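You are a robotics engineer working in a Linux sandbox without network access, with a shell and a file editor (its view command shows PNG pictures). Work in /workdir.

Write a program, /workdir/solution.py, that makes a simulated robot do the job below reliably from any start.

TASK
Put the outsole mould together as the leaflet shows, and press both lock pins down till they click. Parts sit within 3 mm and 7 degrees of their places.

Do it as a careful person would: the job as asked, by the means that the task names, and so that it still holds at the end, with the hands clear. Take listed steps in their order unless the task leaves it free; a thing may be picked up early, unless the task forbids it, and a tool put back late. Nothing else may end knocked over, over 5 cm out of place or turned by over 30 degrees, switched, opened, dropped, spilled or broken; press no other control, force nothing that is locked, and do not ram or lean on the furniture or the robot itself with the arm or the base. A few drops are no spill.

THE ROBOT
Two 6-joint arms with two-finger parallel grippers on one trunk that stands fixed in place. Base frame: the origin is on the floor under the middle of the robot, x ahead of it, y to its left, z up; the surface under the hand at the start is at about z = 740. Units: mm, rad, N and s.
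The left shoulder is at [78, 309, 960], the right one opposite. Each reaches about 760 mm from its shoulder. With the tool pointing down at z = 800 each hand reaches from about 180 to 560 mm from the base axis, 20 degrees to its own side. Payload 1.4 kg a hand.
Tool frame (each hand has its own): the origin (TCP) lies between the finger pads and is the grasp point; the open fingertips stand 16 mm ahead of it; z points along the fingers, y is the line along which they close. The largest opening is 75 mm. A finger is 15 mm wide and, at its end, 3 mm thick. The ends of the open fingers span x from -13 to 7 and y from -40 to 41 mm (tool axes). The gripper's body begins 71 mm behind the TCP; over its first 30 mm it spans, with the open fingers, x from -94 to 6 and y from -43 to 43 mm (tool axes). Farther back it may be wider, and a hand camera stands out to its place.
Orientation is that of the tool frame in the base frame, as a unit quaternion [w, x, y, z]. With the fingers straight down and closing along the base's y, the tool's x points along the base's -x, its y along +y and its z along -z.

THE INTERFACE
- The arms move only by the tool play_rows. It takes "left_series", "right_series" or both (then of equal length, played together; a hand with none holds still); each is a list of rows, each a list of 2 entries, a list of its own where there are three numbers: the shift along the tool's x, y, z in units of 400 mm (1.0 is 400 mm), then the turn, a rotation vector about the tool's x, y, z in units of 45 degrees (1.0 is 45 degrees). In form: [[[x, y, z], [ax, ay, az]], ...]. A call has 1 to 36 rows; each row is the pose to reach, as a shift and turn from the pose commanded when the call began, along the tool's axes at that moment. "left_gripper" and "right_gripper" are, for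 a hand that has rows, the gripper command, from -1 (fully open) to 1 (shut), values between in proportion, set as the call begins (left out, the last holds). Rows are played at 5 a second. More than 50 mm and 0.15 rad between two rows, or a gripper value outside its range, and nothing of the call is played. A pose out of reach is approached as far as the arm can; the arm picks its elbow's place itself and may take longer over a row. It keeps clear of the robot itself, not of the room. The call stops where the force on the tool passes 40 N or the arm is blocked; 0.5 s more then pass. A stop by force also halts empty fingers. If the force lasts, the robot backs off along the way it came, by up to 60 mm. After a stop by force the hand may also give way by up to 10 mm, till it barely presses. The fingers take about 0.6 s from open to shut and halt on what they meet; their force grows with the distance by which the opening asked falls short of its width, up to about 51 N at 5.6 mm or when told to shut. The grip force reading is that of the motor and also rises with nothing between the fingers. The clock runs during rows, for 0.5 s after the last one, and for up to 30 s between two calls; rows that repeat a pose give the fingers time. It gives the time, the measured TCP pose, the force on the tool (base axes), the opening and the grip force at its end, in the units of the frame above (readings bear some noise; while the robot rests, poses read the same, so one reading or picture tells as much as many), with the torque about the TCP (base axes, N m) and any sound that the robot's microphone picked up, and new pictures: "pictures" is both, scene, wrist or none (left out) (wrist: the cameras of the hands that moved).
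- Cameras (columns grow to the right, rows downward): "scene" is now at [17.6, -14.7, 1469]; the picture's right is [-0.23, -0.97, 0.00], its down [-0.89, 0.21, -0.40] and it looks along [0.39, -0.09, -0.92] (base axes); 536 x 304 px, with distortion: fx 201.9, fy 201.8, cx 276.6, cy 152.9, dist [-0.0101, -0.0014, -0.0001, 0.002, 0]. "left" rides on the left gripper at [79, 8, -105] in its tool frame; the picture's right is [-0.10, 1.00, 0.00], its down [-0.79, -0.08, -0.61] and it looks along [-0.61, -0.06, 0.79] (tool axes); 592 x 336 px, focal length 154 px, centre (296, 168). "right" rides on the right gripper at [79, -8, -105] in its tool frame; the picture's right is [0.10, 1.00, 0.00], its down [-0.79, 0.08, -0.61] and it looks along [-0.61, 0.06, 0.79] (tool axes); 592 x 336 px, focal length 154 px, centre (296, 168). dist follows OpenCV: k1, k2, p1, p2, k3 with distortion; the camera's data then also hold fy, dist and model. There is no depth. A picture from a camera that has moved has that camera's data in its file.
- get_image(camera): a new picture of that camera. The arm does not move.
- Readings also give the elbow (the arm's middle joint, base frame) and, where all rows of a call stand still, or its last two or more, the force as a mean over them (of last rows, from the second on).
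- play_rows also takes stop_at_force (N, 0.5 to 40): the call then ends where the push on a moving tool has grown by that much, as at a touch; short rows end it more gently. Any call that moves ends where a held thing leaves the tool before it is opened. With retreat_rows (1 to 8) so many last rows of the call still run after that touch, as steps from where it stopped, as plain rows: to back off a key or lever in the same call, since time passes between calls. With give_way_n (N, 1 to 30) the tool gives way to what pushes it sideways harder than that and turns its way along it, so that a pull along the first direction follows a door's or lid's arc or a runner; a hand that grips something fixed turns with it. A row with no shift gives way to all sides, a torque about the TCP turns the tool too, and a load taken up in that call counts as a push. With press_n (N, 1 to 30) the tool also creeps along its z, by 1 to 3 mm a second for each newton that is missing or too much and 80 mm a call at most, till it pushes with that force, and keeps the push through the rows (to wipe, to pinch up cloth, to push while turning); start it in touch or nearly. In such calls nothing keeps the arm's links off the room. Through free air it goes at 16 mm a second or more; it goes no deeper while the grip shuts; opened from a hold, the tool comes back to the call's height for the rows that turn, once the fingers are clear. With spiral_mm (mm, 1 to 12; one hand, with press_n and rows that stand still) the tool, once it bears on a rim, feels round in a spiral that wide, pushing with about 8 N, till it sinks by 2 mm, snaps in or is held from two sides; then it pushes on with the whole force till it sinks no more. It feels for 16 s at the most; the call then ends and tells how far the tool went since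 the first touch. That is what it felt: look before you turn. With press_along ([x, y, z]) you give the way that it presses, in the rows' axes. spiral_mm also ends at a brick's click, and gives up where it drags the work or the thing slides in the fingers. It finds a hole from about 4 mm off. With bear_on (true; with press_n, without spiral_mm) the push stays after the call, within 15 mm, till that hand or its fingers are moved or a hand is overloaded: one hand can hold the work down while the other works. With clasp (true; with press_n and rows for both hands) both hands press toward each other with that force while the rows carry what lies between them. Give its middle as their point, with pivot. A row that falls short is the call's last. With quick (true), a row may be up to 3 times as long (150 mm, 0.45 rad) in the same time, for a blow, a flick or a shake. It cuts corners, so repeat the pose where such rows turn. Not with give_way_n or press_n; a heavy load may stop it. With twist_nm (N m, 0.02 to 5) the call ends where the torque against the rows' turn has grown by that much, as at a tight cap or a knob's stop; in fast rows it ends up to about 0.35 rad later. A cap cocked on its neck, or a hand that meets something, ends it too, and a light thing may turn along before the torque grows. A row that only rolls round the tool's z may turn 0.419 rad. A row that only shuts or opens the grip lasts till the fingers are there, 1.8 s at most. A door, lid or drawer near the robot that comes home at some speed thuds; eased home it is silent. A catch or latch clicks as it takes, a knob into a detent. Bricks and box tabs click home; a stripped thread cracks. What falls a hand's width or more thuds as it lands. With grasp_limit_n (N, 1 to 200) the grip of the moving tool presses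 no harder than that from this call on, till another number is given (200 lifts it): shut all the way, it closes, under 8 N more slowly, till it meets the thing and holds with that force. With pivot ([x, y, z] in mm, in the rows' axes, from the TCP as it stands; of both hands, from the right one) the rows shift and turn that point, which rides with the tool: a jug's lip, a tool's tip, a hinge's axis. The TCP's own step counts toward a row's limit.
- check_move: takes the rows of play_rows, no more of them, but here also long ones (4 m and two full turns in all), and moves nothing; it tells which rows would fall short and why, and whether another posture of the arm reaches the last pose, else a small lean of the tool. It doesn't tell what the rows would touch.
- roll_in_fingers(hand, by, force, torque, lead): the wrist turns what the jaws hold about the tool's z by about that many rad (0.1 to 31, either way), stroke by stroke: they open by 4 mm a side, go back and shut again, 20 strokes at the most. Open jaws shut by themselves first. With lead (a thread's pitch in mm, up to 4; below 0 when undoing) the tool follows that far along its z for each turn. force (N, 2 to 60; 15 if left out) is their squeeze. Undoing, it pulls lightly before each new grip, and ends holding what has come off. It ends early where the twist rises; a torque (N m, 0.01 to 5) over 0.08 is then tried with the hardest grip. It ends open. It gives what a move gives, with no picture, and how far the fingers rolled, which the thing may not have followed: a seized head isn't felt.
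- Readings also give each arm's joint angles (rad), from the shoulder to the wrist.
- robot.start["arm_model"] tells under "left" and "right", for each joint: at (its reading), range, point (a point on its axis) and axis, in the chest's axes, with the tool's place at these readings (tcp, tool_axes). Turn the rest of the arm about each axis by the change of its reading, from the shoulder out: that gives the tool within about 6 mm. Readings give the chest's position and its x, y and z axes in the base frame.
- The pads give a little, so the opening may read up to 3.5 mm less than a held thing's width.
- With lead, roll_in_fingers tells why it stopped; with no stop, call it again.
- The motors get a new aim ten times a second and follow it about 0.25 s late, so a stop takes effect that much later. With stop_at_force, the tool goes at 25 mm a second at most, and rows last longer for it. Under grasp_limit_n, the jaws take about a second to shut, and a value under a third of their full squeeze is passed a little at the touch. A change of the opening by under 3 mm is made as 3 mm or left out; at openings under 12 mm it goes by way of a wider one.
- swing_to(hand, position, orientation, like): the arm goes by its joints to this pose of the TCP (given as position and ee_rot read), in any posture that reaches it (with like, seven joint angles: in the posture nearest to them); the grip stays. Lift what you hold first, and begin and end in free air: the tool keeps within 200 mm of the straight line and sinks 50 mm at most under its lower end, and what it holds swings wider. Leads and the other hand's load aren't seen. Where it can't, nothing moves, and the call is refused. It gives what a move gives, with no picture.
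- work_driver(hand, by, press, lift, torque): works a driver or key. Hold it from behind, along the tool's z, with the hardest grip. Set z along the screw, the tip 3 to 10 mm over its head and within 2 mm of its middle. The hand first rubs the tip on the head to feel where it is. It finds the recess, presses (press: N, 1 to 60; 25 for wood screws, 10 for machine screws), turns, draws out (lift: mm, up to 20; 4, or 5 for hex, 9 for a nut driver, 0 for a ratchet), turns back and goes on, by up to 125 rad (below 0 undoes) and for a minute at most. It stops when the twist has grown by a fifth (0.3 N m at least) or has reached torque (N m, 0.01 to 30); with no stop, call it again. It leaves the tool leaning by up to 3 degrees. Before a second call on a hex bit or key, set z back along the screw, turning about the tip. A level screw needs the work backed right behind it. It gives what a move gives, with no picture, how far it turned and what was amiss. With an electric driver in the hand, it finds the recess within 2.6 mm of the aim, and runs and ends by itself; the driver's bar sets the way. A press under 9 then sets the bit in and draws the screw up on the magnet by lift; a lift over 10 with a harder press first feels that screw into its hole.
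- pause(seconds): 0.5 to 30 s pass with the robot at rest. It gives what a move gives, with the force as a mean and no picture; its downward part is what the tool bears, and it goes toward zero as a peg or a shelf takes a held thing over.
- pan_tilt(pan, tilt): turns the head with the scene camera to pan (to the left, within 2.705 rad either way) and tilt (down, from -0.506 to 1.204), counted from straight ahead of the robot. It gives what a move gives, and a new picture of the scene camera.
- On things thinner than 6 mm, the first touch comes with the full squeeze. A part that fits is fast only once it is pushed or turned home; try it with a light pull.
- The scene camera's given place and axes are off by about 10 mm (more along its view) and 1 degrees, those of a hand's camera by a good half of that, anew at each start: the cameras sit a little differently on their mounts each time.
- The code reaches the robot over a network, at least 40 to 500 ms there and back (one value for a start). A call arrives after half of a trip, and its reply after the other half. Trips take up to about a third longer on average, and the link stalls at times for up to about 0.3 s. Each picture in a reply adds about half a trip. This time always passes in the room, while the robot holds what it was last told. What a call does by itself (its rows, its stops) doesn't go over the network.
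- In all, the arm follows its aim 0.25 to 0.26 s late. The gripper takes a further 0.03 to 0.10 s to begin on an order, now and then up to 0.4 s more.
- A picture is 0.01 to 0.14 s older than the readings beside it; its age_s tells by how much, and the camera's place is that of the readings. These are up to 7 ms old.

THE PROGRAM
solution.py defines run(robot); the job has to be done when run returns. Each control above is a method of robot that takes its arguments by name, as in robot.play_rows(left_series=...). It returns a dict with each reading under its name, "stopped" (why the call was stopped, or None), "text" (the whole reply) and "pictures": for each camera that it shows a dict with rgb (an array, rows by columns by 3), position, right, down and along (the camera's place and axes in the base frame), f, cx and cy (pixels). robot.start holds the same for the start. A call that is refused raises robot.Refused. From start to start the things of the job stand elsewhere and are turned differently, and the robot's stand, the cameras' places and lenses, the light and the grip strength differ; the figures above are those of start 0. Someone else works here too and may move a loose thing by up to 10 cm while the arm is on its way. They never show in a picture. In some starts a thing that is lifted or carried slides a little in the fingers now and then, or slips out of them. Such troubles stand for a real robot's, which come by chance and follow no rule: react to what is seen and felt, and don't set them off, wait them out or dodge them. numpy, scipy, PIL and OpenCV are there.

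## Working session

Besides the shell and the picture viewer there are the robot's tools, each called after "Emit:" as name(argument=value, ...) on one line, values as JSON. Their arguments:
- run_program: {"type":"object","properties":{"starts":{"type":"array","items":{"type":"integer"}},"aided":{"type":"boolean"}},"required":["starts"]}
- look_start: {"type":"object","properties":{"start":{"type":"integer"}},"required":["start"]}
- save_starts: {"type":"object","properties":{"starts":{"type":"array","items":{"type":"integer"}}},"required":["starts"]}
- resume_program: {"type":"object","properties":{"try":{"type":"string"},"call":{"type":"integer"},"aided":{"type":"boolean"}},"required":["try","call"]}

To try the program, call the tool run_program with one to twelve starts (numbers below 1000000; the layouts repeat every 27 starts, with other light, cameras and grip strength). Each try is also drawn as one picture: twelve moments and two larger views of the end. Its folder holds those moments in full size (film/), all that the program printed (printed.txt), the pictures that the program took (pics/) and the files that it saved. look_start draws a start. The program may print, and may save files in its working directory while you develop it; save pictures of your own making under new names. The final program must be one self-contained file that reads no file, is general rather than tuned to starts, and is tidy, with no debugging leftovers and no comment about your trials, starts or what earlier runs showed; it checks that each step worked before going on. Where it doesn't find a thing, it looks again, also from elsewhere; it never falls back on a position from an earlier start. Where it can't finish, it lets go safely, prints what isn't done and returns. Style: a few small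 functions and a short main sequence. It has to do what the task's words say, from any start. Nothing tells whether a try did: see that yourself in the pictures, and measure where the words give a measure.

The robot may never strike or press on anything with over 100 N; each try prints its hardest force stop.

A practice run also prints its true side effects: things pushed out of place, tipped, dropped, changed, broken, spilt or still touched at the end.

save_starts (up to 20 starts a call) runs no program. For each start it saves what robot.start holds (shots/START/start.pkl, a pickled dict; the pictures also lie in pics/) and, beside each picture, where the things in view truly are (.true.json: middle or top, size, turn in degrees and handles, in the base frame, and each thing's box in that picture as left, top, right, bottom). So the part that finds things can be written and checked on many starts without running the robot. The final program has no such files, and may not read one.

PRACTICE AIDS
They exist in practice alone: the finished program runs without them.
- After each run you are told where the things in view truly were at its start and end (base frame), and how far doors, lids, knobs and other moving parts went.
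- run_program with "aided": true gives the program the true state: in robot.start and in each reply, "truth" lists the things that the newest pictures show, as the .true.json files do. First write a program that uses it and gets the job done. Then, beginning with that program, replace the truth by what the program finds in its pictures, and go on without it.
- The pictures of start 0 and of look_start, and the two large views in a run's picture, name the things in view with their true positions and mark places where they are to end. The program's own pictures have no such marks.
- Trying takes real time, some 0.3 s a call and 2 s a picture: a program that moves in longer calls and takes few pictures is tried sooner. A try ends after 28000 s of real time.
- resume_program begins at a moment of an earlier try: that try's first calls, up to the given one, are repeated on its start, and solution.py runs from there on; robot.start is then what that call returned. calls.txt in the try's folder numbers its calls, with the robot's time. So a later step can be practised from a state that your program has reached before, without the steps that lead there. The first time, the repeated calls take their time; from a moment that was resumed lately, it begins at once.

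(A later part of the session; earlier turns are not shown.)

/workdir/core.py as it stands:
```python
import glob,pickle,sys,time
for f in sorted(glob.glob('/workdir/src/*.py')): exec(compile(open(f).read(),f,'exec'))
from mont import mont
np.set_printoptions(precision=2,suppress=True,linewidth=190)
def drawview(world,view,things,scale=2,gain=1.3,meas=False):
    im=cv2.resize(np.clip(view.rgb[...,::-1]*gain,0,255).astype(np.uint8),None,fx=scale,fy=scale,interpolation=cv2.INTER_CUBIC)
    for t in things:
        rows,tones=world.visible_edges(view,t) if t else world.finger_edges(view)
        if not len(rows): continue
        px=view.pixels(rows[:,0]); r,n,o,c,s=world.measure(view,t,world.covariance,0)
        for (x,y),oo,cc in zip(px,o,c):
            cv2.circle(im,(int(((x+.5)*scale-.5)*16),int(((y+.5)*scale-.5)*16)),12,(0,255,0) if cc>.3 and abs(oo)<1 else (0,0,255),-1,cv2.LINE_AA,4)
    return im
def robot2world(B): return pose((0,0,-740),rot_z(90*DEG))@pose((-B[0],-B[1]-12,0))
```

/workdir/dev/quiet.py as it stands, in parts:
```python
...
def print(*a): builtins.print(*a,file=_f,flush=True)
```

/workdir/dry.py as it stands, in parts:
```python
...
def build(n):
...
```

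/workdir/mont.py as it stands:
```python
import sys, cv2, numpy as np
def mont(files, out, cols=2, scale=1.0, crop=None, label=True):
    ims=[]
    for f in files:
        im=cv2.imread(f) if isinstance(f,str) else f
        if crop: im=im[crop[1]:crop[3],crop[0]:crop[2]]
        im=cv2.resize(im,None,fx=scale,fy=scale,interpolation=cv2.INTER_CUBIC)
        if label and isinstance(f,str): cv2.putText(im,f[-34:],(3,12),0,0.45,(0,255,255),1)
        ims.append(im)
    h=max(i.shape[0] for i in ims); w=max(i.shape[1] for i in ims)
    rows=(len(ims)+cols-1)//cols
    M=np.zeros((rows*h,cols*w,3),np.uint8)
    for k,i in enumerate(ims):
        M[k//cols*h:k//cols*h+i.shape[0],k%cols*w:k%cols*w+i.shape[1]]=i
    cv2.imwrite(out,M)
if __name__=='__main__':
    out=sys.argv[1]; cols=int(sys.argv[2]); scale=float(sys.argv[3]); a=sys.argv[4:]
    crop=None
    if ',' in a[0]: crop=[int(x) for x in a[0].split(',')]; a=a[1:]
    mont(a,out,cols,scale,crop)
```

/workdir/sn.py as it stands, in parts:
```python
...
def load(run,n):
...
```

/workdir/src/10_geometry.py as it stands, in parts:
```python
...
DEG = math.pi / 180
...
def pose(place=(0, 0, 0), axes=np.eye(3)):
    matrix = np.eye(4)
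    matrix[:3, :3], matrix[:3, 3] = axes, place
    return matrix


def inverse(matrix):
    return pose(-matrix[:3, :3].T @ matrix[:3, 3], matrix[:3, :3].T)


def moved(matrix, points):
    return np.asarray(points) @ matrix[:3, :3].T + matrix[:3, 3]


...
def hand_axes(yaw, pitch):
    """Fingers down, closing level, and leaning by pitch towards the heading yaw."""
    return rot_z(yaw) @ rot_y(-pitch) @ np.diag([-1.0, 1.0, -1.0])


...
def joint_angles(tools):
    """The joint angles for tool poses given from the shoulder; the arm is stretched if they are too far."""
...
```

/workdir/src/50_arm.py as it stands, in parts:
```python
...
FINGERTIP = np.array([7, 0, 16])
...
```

```bash
cd /workdir; grep -E '==|TROUBLE|SOUND|STOP|KEYS' runs/031_start2/out.txt | cut -c1-220 | tail -90
```

```text
[1] KEYS {'left_width', 'right_mean force', 'right_width', 'head pan, tilt', 'pictures', 'chest position', 'truth', 'right_ee_rot', "right joints allow a turn about the tool's z of", 'left_torque', 'right_elbow', 'left_e
[2] KEYS {"left joints allow a turn about the tool's z of"}
[91] ===== 6 guide pin t 273.9
[91] == plan guide pin [-326.4 29.7 14. ] yaw 90.0 up [0. 0.1] true err [-1.7 -0.2 -0.5] yaw 0 tilt 0 | l c3.2 w10 p20/20 y105/60 -> guide pin [95. 0. 12.] 0.0s
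[103] == feel guide pin [-0.5 -0.9] 12 0 goal [94.8 0. 12. ]
[114] == sunk True [-0.1 -0.5 0.8] true err [0.5 -0.3 0.3] yaw -45 tilt 0
[120] == seated True guide pin [94.2 -0.2 12.1] yaw 59.6 up [-0. -0.4] true err [-0.1 -0.3 -0.4] yaw -45 tilt 0
[120] ===== done guide pin [94.8 0. 12. ] yaw 0.0 up [0. -0.] true err [0.5 0. -0.5] yaw -45 tilt 0
[120] ===== 7 guide pin t 330.6
[120] == plan guide pin [-326.4 70.3 14.1] yaw 90.0 up [0. -0.2] true err [-1.7 0.2 -0.4] yaw 0 tilt 0 | l c2.9 w10 p20/20 y105/75 -> guide pin [-95. -0. 12.] 0.0s
[132] == feel guide pin [-0.3 -1. ] 12 0 goal [-94.8 -0. 12. ]
[145] == sunk True [0.7 -0.9 0.3] true err [-0.6 0.2 -0.2] yaw -29 tilt 2
[151] == seated True guide pin [-94.3 -1. 12.6] yaw 74.9 up [-0.3 -0. ] true err [-0.8 -1. 0.1] yaw -29 tilt 0
[151] ===== done guide pin [-94.8 -0. 12. ] yaw 0.0 up [0. -0.] true err [-1.1 -0. -0.5] yaw -29 tilt 0
[151] ===== 8 frame t 383.6
[153] == plan frame [110.5 -121.3 -0. ] yaw 169.1 up [-0. 0.] true err [0.2 -1. -0. ] yaw 169 tilt 0 | l c7.0 w60 p0/0 y-11/-180 -> frame [0. -0. 28.] 0.4s
[167] == feel frame [0. 1.] -12 0 goal [0. -0. 28.]
[183] == sunk True [0.2 -0.7 0.3] true err [0.9 0.1 0.3] yaw 0 tilt 0
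[189] == seated True frame [-0.2 -0.3 28.1] yaw 0.0 up [0.4 0.4] true err [0.6 0.5 0.1] yaw 0 tilt 0
[189] ===== done frame [0. -0. 28.] yaw 0.0 up [0. -0.] true err [0.7 0.8 -0. ] yaw 0 tilt 0
[189] ===== 9 lid t 460.2
[191] == plan lid [-240. -18.8 0. ] yaw 91.2 up [0. -0.] true err [-2. 0.2 0. ] yaw 91 tilt 0 | l c3.7 w12 p15/15 y91/0 -> lid [0. -0. 50.] 0.1s
[204] == feel lid [0. 1.] -12 0 goal [0. -0. 50.]
[225] == sunk True [0.5 -0.7 1.5] true err [2.2 0.1 1.5] yaw -1 tilt 0
[231] == seated True lid [-0.1 -0.5 50.5] yaw -0.3 up [0.5 -0.6] true err [1.8 0. 0.5] yaw -1 tilt 0
[231] ===== done lid [0. -0. 50.] yaw 0.0 up [0. -0.] true err [1.7 0.8 0. ] yaw -1 tilt 0
[231] ===== 10 vent t 535.7
[231] == plan vent [-326.4 -145.1 27. ] yaw 90.0 up [0.1 -0. ] | l c3.5 w13 p20/20 y120/60 -> vent [58. -0. 50.] 0.0s
[243] == feel vent [-0.5 -0.9] 12 0 goal [57.4 0.2 50.6]
[255] == sunk True [-0.7 -2. -0.1] true err [0.4 -0.7 0.2] yaw -60 tilt 1
[261] == seated True vent [56.5 -1.7 50.7] yaw 59.9 up [0.4 0.1] true err [0.3 -0.6 0.4] yaw -60 tilt 0
[261] ===== done vent [57. -0.9 50.4] yaw -0.5 up [0.1 -0.4] true err [0.8 0. 0.1] yaw -60 tilt 0
[261] ===== 11 vent t 590.2
[261] == plan vent [-326.4 -179.1 27.1] yaw 90.0 up [0.1 -0.1] true err [-382.7 -178.1 -23.2] yaw -60 tilt 0 | l c2.8 w13 p5/5 y120/74 -> vent [-68. 0. 51.] 0.0s
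[271] == feel vent [-0.3 -1. ] 12 0 goal [-67.8 0.3 50.6]
[284] == sunk True [-0.4 -2.4 0.3] true err [-0.6 -1.1 0.6] yaw -45 tilt 1
[290] == seated True vent [-68.2 -1.5 50.8] yaw 74.7 up [0.5 0.2] true err [-0.4 0.6 0.5] yaw -45 tilt 0
[290] ===== done vent [-67.9 -0.1 50.7] yaw -0.4 up [0.1 -0.5] true err [-0.1 1.8 0.5] yaw -45 tilt 0
[290] ===== 12 bush t 644.5
[290] == plan bush [-326.2 -104.8 27.4] yaw 90.0 up [0. 0.1] true err [-1.5 -0.7 1.2] yaw 0 tilt 0 | l c2.5 w24 p10/11 y120/90 -> bush [-38. -0. 51.] 0.0s
[303] == feel bush [-0. -1.] 12 0 goal [-37.5 -0.4 50.6]
[317] == sunk True [0.2 -0.9 -0.3] true err [0.4 0.6 0.1] yaw -31 tilt 0
[323] == seated True bush [-37.1 -1.5 49.7] yaw 89.3 up [-0.6 -0.4] true err [0.4 0.4 -0.5] yaw -31 tilt 0
[323] ===== done bush [-37.6 -0.5 50.7] yaw -0.3 up [0.2 -0.6] true err [0.2 1.3 0.4] yaw -31 tilt 0
[325] TROUBLE no hand can take the lock pin
 t0=time.time(); h,end=old(s,thing,seat); dbg('== plan',show(thing),'|',desc(h),'->',end and end.name,np.round(h.goal[:3,3]),f'{time.time()-t0:.1f}s'); return h,end
```

View /workdir/runs/031_start2/film.png

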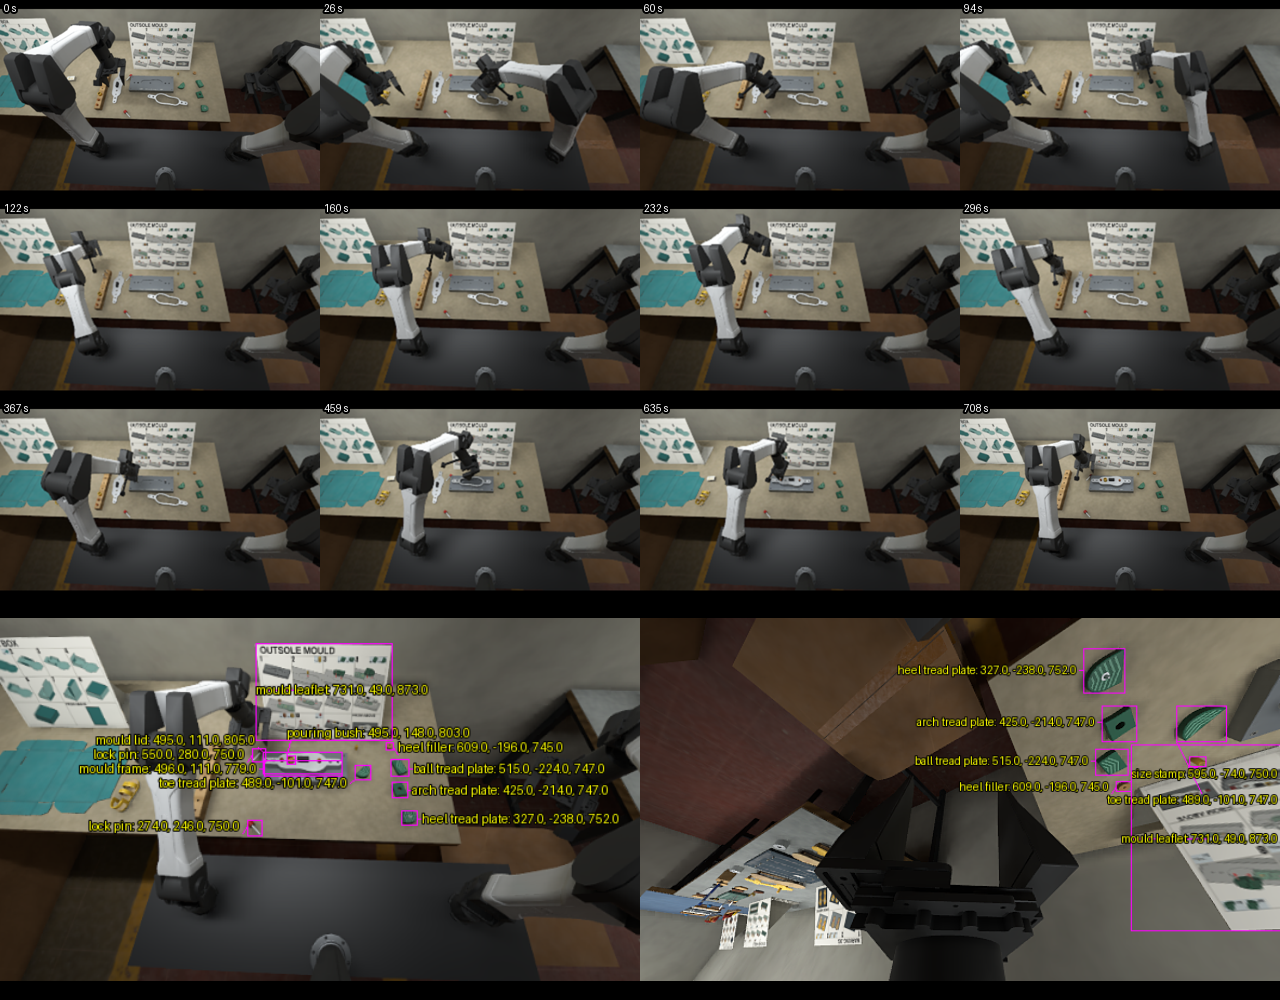

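```bash
cd /workdir; cat t22.py; cat dry.py; python3 t22.py 2>&1 | tail -50
```

```text
from dry import *
for n in range(20):
    c,B=build(str(n)); s=''
    for t in c.named('lock pin'):
        S=Site(c,t,t.pose,20,12); ok=np.isfinite(S.costs.min(2)).sum(1); best=[]
        for ai in (0,1):
            b=np.inf
            while True:
                k=S.costs[ai].min(1).argmin(); b=S.costs[ai,k].min()
                if b==np.inf or S.is_free(ai,k): break
            best.append(b)
        h=moved(t.pose,(0,0,52)); hr=rot_z(-90*DEG)@h+B; ax=rot_z(-90*DEG)@t.pose[:3,2]
        a=c.arms[int(hr[1]>0)]; rad=h-a.root()[:3,3]
        s+=f" | head {np.int32(hr[:2])} r{norm(rad[:2]):.0f} rel {wrapped(heading(t.pose,2)-math.atan2(rad[1],rad[0]))/DEG:.0f} n{ok} c{np.round(best,0)}"
    print(n,np.int32(B[:2]),s,flush=True)
from core import *
import json,types
NAMES={'heel tread plate':'heel','arch tread plate':'arch','ball tread plate':'ball','toe tread plate':'toe','size stamp':'stamp','heel filler':'filler','mould frame':'frame','mould lid':'lid','guide pin':'guide pin','air vent':'vent','pouring bush':'bush','lock pin':'lock pin'}
class Fake:
    Refused=KeyError
    def __init__(s,st): s.start=st
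def play(s,aims,width=None,**k):
    s.aim=np.array(aims[-1]); s.angles=np.array(getattr(s,'_goal',s.aim)); s.__dict__.pop('_goal',None)
    if width is not None: s.width=width or W[0]
    return {'text':'click','stopped':None}
def follow(s,path,width=None):
    c=C[0]; tools=[s.root()@chain(a+s.bias(s.angles))[0] for a in path]
    h=hand_clearance(tools,{s.width},c.standing())
    if h<-1.5: NOTES.append(f'hit{h:.0f}')
    Q[0]=min(Q[0],min(a[2] for a in path)); s._goal=path[-1]; play(s,path,width)
def urge(s,steps):
    s._goal=s.nearest(steps[-1][0]); Q[0]=min(Q[0],s._goal[2]); return play(s,[s._goal])
Arm.play,Arm.follow,Arm.urge=play,follow,urge; Arm.settle_aim=lambda s:None
Cell.picture=lambda s,arm:None
Cell.look=lambda s,arm,view=None:types.SimpleNamespace(shares=collections.defaultdict(lambda:1))
World.doubt=lambda s,key,*a,**k:s.slots.setdefault(key,0)
def hand_over(s,thing,arm):
    tool,where=(arm or thing.holder).tool(),thing.where(); (arm or thing.holder).load=thing if arm else None
    thing.holder,thing.pose=arm,inverse(tool)@where if arm else where
World.hand_over=hand_over
W=[0];C=[None];NOTES=[];Q=[0]
def pitch(T): return round(math.atan2(-T[2,0],-T[2,2])/DEG)
_plan=Fitter.plan
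def plan(s,thing,seat):
    t0=time.time(); h,end=_plan(s,thing,seat); W[0]=h.width-1
    NOTES.append(f"{h.arm.name[0]}{pitch(h.start@h.grip)}/{pitch(h.goal@h.grip)}c{h.cost:.0f}"+('' if end is seat else '>'+('twin' if end else str(np.int32(h.goal[:2,3]))))+(f'({time.time()-t0:.0f}s)' if time.time()-t0>5 else '')); return h,end
Fitter.plan=plan
_put=Fitter.put_down
def put(s,arm,where): _put(s,arm,where); arm.load.pose=inverse(arm.tool())@where
Fitter.put_down=put
_sink=Fitter.sink
def sink(s,arm,seat,goal): r=_sink(s,arm,seat,goal); arm.angles=arm.aim=arm.nearest(goal@inverse(arm.load.pose)); return r
Fitter.sink=sink
_ways=Fitter.ways_in
def ways(s,*a): r=_ways(s,*a); NOTES.append('L'+'/'.join(f'{abs(l)/DEG:.0f}' for w,l in r)) if len(r)<2 or abs(r[0][1])<min(12*DEG,1.75/abs(a[1].half))-.01 else 0; return r
Fitter.ways_in=ways
Fitter.locate=lambda s,seat:min(s.loose([seat.name]),key=lambda t:norm(t.pose[:2,3]-s.place_of(seat)[:2,3]))
_seated=Fitter.is_seated
Fitter.is_seated=lambda s,t,seat:_seated(s,t,seat) or True
def build(n):
    st=pickle.load(open(f'shots/{n}/start.pkl','rb')); T={}
    for f in glob.glob(f'shots/{n}/pics/*.true.json'):
        for x in json.load(open(f))['things']: T[x['name'],tuple(x.get('centre',()))]=x
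    T=list(T.values()); bush=[x for x in T if x['name']=='pouring bush']; 
    b=bush[0]['centre'] if bush else (lambda v:(v[0]+74,v[1]))(min(x['centre'] for x in T if x['name']=='air vent'))
    B=np.array([b[0]+104,b[1]-324.7,740]); c=Fitter(Fake(st)); C[0]=c; R=rot_z(90*DEG)
    for a in c.arms: a.errors['stand'][:2]=(R@-B)[:2]-(0,-520)
    rack=pose((-324.7,-49,0),R); c.add('rack',rack,0)
    for name,xs in RACK_SEATS.items():
        for x in xs: c.add(name,rack@pose((x,0,RACK_TOP-(20 if name=='guide pin' else 7))),0)
    for x in T:
        if x['name']=='mould leaflet': p=R@(x['centre']-B); c.add('leaflet',pose((p[0],p[1]-40,0),rot_z((x.get('yaw',-90)+90)*DEG*0)@rot_x(75*DEG)),0)
        name=NAMES.get(x['name'])
        if name and name not in RACK_SEATS:
            p=R@(x['centre']-B); yaw=(x['yaw']+90)*DEG
            w=pose(axes=rot_z(yaw+(PINYAW if name=='lock pin' else 0)))@rests(name)[0]; t=Thing(name,w); m=moved(w,t.middle); c.add(name,pose((p[0]-m[0],p[1]-m[1],0))@w,0)
    if not c.named('leaflet'): c.add('leaflet',pose((0,200,0),rot_x(75*DEG)),0)
    return c,B
PINYAW=90*DEG
if __name__=='__main__':
  for n in sys.argv[2:]:
    c,B=build(n); line=[]; only=sys.argv[1]
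    for seat in SEATS:
        NOTES.clear(); Q[0]=0
        if not c.loose([seat.name]):
            c.fitted[seat]=c.add(seat.name,c.place_of(seat),0); continue
        try:
            if only!='all' and seat.name not in only: raise Trouble('')
            for k in range(4):
                c.bring(seat)
                if seat in c.fitted: break
            else: raise Trouble('loop')
        except Trouble as e:
            if str(e): NOTES.append(f'**{e}**')
            t=c.arm.load or c.locate(seat); t.holder=c.arm.load=None; t.pose=c.place_of(seat); c.fitted[seat]=t; c.arm.angles=c.arm.aim=c.arm.rest
        if NOTES: line.append(f"{seat.name[:3]} {' '.join(NOTES)}"+(f' q{Q[0]:.1f}' if Q[0]<-.75 else ''))
    print(n,np.int32(B[:2]),' | '.join(line),flush=True)
0 [547 -89]  | head [780 124] r741 rel 48 n[0 0] c[inf inf] | head [696 100] r667 rel -10 n[0 6] c[inf  9.]
1 [547 -89]  | head [338 289] r279 rel -97 n[ 24 134] c[inf  2.] | head [433 267] r375 rel -39 n[ 0 48] c[inf inf]
2 [497 110]  | head [259 230] r211 rel -115 n[ 36 126] c[2. 1.] | head [532 291] r472 rel 149 n[ 0 49] c[inf  1.]
3 [597 -89]  | head [373  22] r419 rel -119 n[ 53 109] c[1. 1.] | head [705 304] r646 rel -62 n[0 0] c[inf inf]
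4 [547 -89]  | head [488 284] r429 rel 159 n[ 0 54] c[inf  1.] | head [756 200] r704 rel 142 n[0 0] c[inf inf]
5 [497  60]  | head [381 477] r367 rel 163 n[ 0 57] c[inf  1.] | head [649 400] r598 rel 26 n[ 0 15] c[inf  3.]
6 [547 -39]  | head [398 340] r341 rel -95 n[  0 141] c[inf  2.] | head [660 245] r603 rel 89 n[0 0] c[inf inf]
7 [447  10]  | head [426 451] r397 rel -28 n[ 0 45] c[inf  1.] | head [570 429] r527 rel 19 n[ 0 26] c[inf  1.]
8 [447  10]  | head [473 426] r432 rel -60 n[ 0 77] c[inf  1.] | head [562 145] r526 rel 25 n[ 0 26] c[inf  1.]
9 [547  10]  | head [474 122] r450 rel 121 n[ 11 100] c[inf inf] | head [310 293] r251 rel -129 n[ 24 120] c[4. 1.]
10 [547  10]  | head [603 401] r553 rel -14 n[ 0 21] c[inf  2.] | head [462 406] r416 rel -25 n[ 0 42] c[inf  1.]
11 [547  60]  | head [365 488] r359 rel -117 n[  0 123] c[inf  1.] | head [590 234] r534 rel 7 n[ 0 24] c[inf inf]
12 [547 110]  | head [359 115] r352 rel 12 n[76 48] c[4. 1.] | head [329 272] r271 rel -162 n[ 9 57] c[inf  1.]
13 [447  60]  | head [250 489] r269 rel -122 n[  0 126] c[inf  1.] | head [600 359] r544 rel 102 n[0 0] c[inf inf]
14 [547  60]  | head [752 394] r699 rel 16 n[0 0] c[inf inf] | head [462 452] r430 rel 18 n[ 0 39] c[inf  1.]
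15 [547 -39]  | head [531 318] r472 rel -154 n[ 0 48] c[inf inf] | head [330 344] r274 rel 151 n[ 0 66] c[inf  1.]
16 [447 -89]  | head [326 290] r267 rel -1 n[ 0 54] c[inf  1.] | head [571  65] r563 rel 118 n[ 0 71] c[inf  6.]
17 [497 -39]  | head [251 136] r252 rel -134 n[ 68 105] c[2. 1.]
18 [447 -39]  | head [251 116] r265 rel 15 n[138  60] c[2. 1.] | head [553 368] r499 rel -26 n[ 0 30] c[inf  1.]
19 [547  60]  | head [422 161] r388 rel -160 n[27 60] c[5. 1.] | head [407 346] r350 rel -25 n[ 0 48] c[inf inf]
```

```bash
cd /workdir; cat core.py; cat > t23.py <<'E'
from dry import *
c,B=build('0'); a=c.arms[1]
st=pickle.load(open('shots/0/start.pkl','rb'))
for j in st['arm_model']['left']['joints'] if 'joints' in st['arm_model']['left'] else st['arm_model']['left']: print(j)
root=a.root()[:3,3]
for lim in (-0.9,-1.08,-1.25):
  s=''
  for p in (30,40,45,50,55,60,65,70,80):
    best=0
    for r in range(500,800,2):
        ax=hand_axes(90*DEG,p*DEG); T=pose(np.array([root[0],root[1]+r,8])-ax@FINGERTIP,ax); q=joint_angles(inverse(a.root())@T)
        if q[2]>lim: best=r; cam=moved(T,(79,0,-105))[2]; qq=q
    s+=f' p{p}:{best} cam{cam:.0f}'
  print(lim,s,np.round(qq,2))
E
python3 t23.py; ls runs/031_start2/film
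```

```text
import glob,pickle,sys,time
for f in sorted(glob.glob('/workdir/src/*.py')): exec(compile(open(f).read(),f,'exec'))
from mont import mont
np.set_printoptions(precision=2,suppress=True,linewidth=190)
def drawview(world,view,things,scale=2,gain=1.3,meas=False):
    im=cv2.resize(np.clip(view.rgb[...,::-1]*gain,0,255).astype(np.uint8),None,fx=scale,fy=scale,interpolation=cv2.INTER_CUBIC)
    for t in things:
        rows,tones=world.visible_edges(view,t) if t else world.finger_edges(view)
        if not len(rows): continue
        px=view.pixels(rows[:,0]); r,n,o,c,s=world.measure(view,t,world.covariance,0)
        for (x,y),oo,cc in zip(px,o,c):
            cv2.circle(im,(int(((x+.5)*scale-.5)*16),int(((y+.5)*scale-.5)*16)),12,(0,255,0) if cc>.3 and abs(oo)<1 else (0,0,255),-1,cv2.LINE_AA,4)
    return im
def robot2world(B): return pose((0,0,-740),rot_z(90*DEG))@pose((-B[0],-B[1]-12,0))
at
range
point
axis
slides
tcp
tool_axes
-0.9  p30:606 cam77 p40:648 cam54 p45:668 cam43 p50:686 cam31 p55:704 cam18 p60:718 cam6 p65:730 cam-6 p70:740 cam-18 p80:754 cam-42 [ 0.    1.59 -0.9  -0.52 -0.    0.  ]
-1.08  p30:614 cam77 p40:656 cam54 p45:676 cam43 p50:694 cam31 p55:712 cam18 p60:726 cam6 p65:738 cam-6 p70:748 cam-18 p80:762 cam-42 [ 0.    1.68 -1.08 -0.43 -0.    0.  ]
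-1.25  p30:618 cam77 p40:660 cam54 p45:680 cam43 p50:698 cam31 p55:714 cam18 p60:730 cam6 p65:742 cam-6 p70:752 cam-18 p80:764 cam-42 [ 0.    1.71 -1.14 -0.39 -0.    0.  ]
00_0s.png
01_26s.png
02_60s.png
03_94s.png
04_122s.png
05_160s.png
06_232s.png
07_296s.png
08_367s.png
09_459s.png
10_635s.png
11_708s.png
```

```bash
cd /workdir; cat mont.py; python3 - <<'E'
import pickle
st=pickle.load(open('shots/0/start.pkl','rb'))
print(st['arm_model']['left']['range'])
from PIL import Image
print(Image.open('runs/031_start2/film/01_26s.png').size)
E
python3 mont.py v/a.png 2 1 runs/031_start2/film/01_26s.png runs/031_start2/film/02_60s.png runs/031_start2/film/03_94s.png runs/031_start2/film/08_367s.png
```

```text
import sys, cv2, numpy as np
def mont(files, out, cols=2, scale=1.0, crop=None, label=True):
    ims=[]
    for f in files:
        im=cv2.imread(f) if isinstance(f,str) else f
        if crop: im=im[crop[1]:crop[3],crop[0]:crop[2]]
        im=cv2.resize(im,None,fx=scale,fy=scale,interpolation=cv2.INTER_CUBIC)
        if label and isinstance(f,str): cv2.putText(im,f[-34:],(3,12),0,0.45,(0,255,255),1)
        ims.append(im)
    h=max(i.shape[0] for i in ims); w=max(i.shape[1] for i in ims)
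    rows=(len(ims)+cols-1)//cols
    M=np.zeros((rows*h,cols*w,3),np.uint8)
    for k,i in enumerate(ims):
        M[k//cols*h:k//cols*h+i.shape[0],k%cols*w:k%cols*w+i.shape[1]]=i
    cv2.imwrite(out,M)
if __name__=='__main__':
    out=sys.argv[1]; cols=int(sys.argv[2]); scale=float(sys.argv[3]); a=sys.argv[4:]
    crop=None
    if ',' in a[0]: crop=[int(x) for x in a[0].split(',')]; a=a[1:]
    mont(a,out,cols,scale,crop)
[[-2.58309, 3.01942], [-1.53589, 2.05949], [0.0, 0.0], [0.03491, 3.05433], [-1.53589, 1.53589], [0.03491, 3.10669], [-2.05949, 2.05949]]
(640, 400)
```

View /workdir/v/a.png

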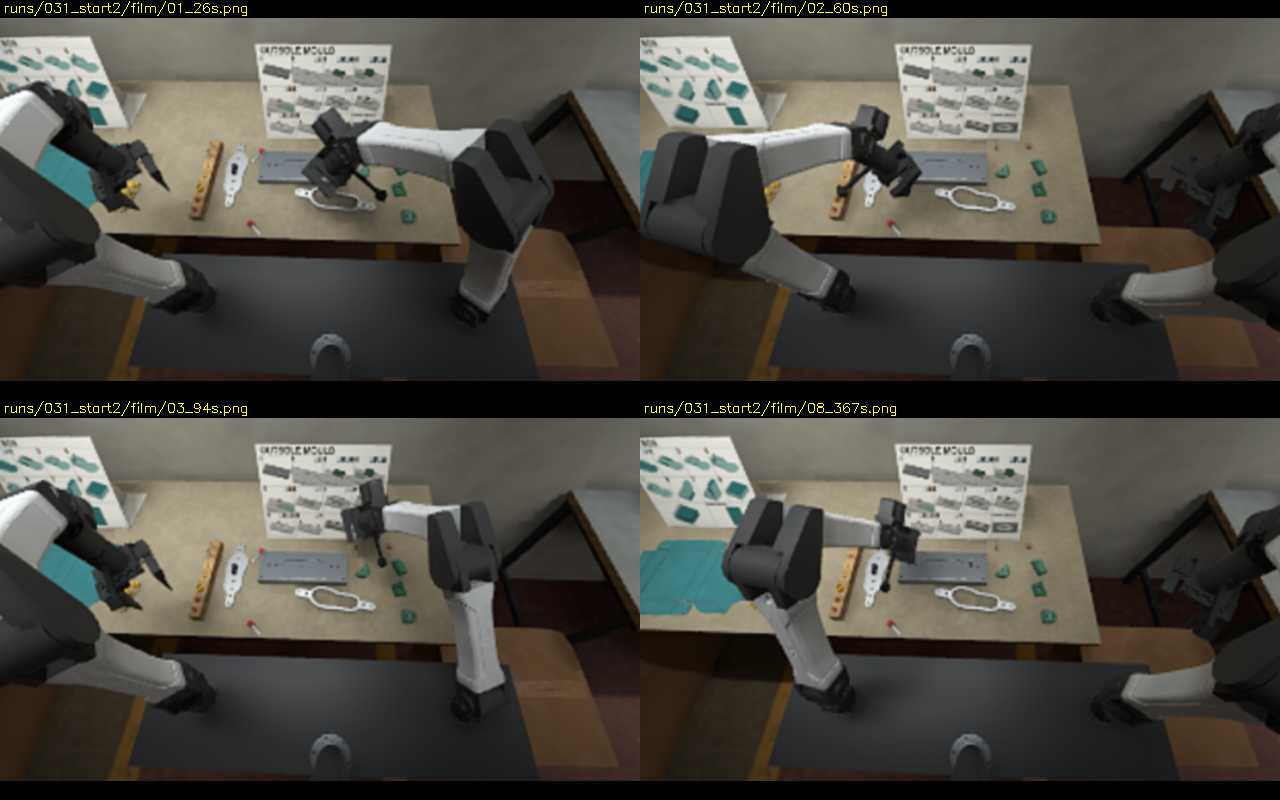

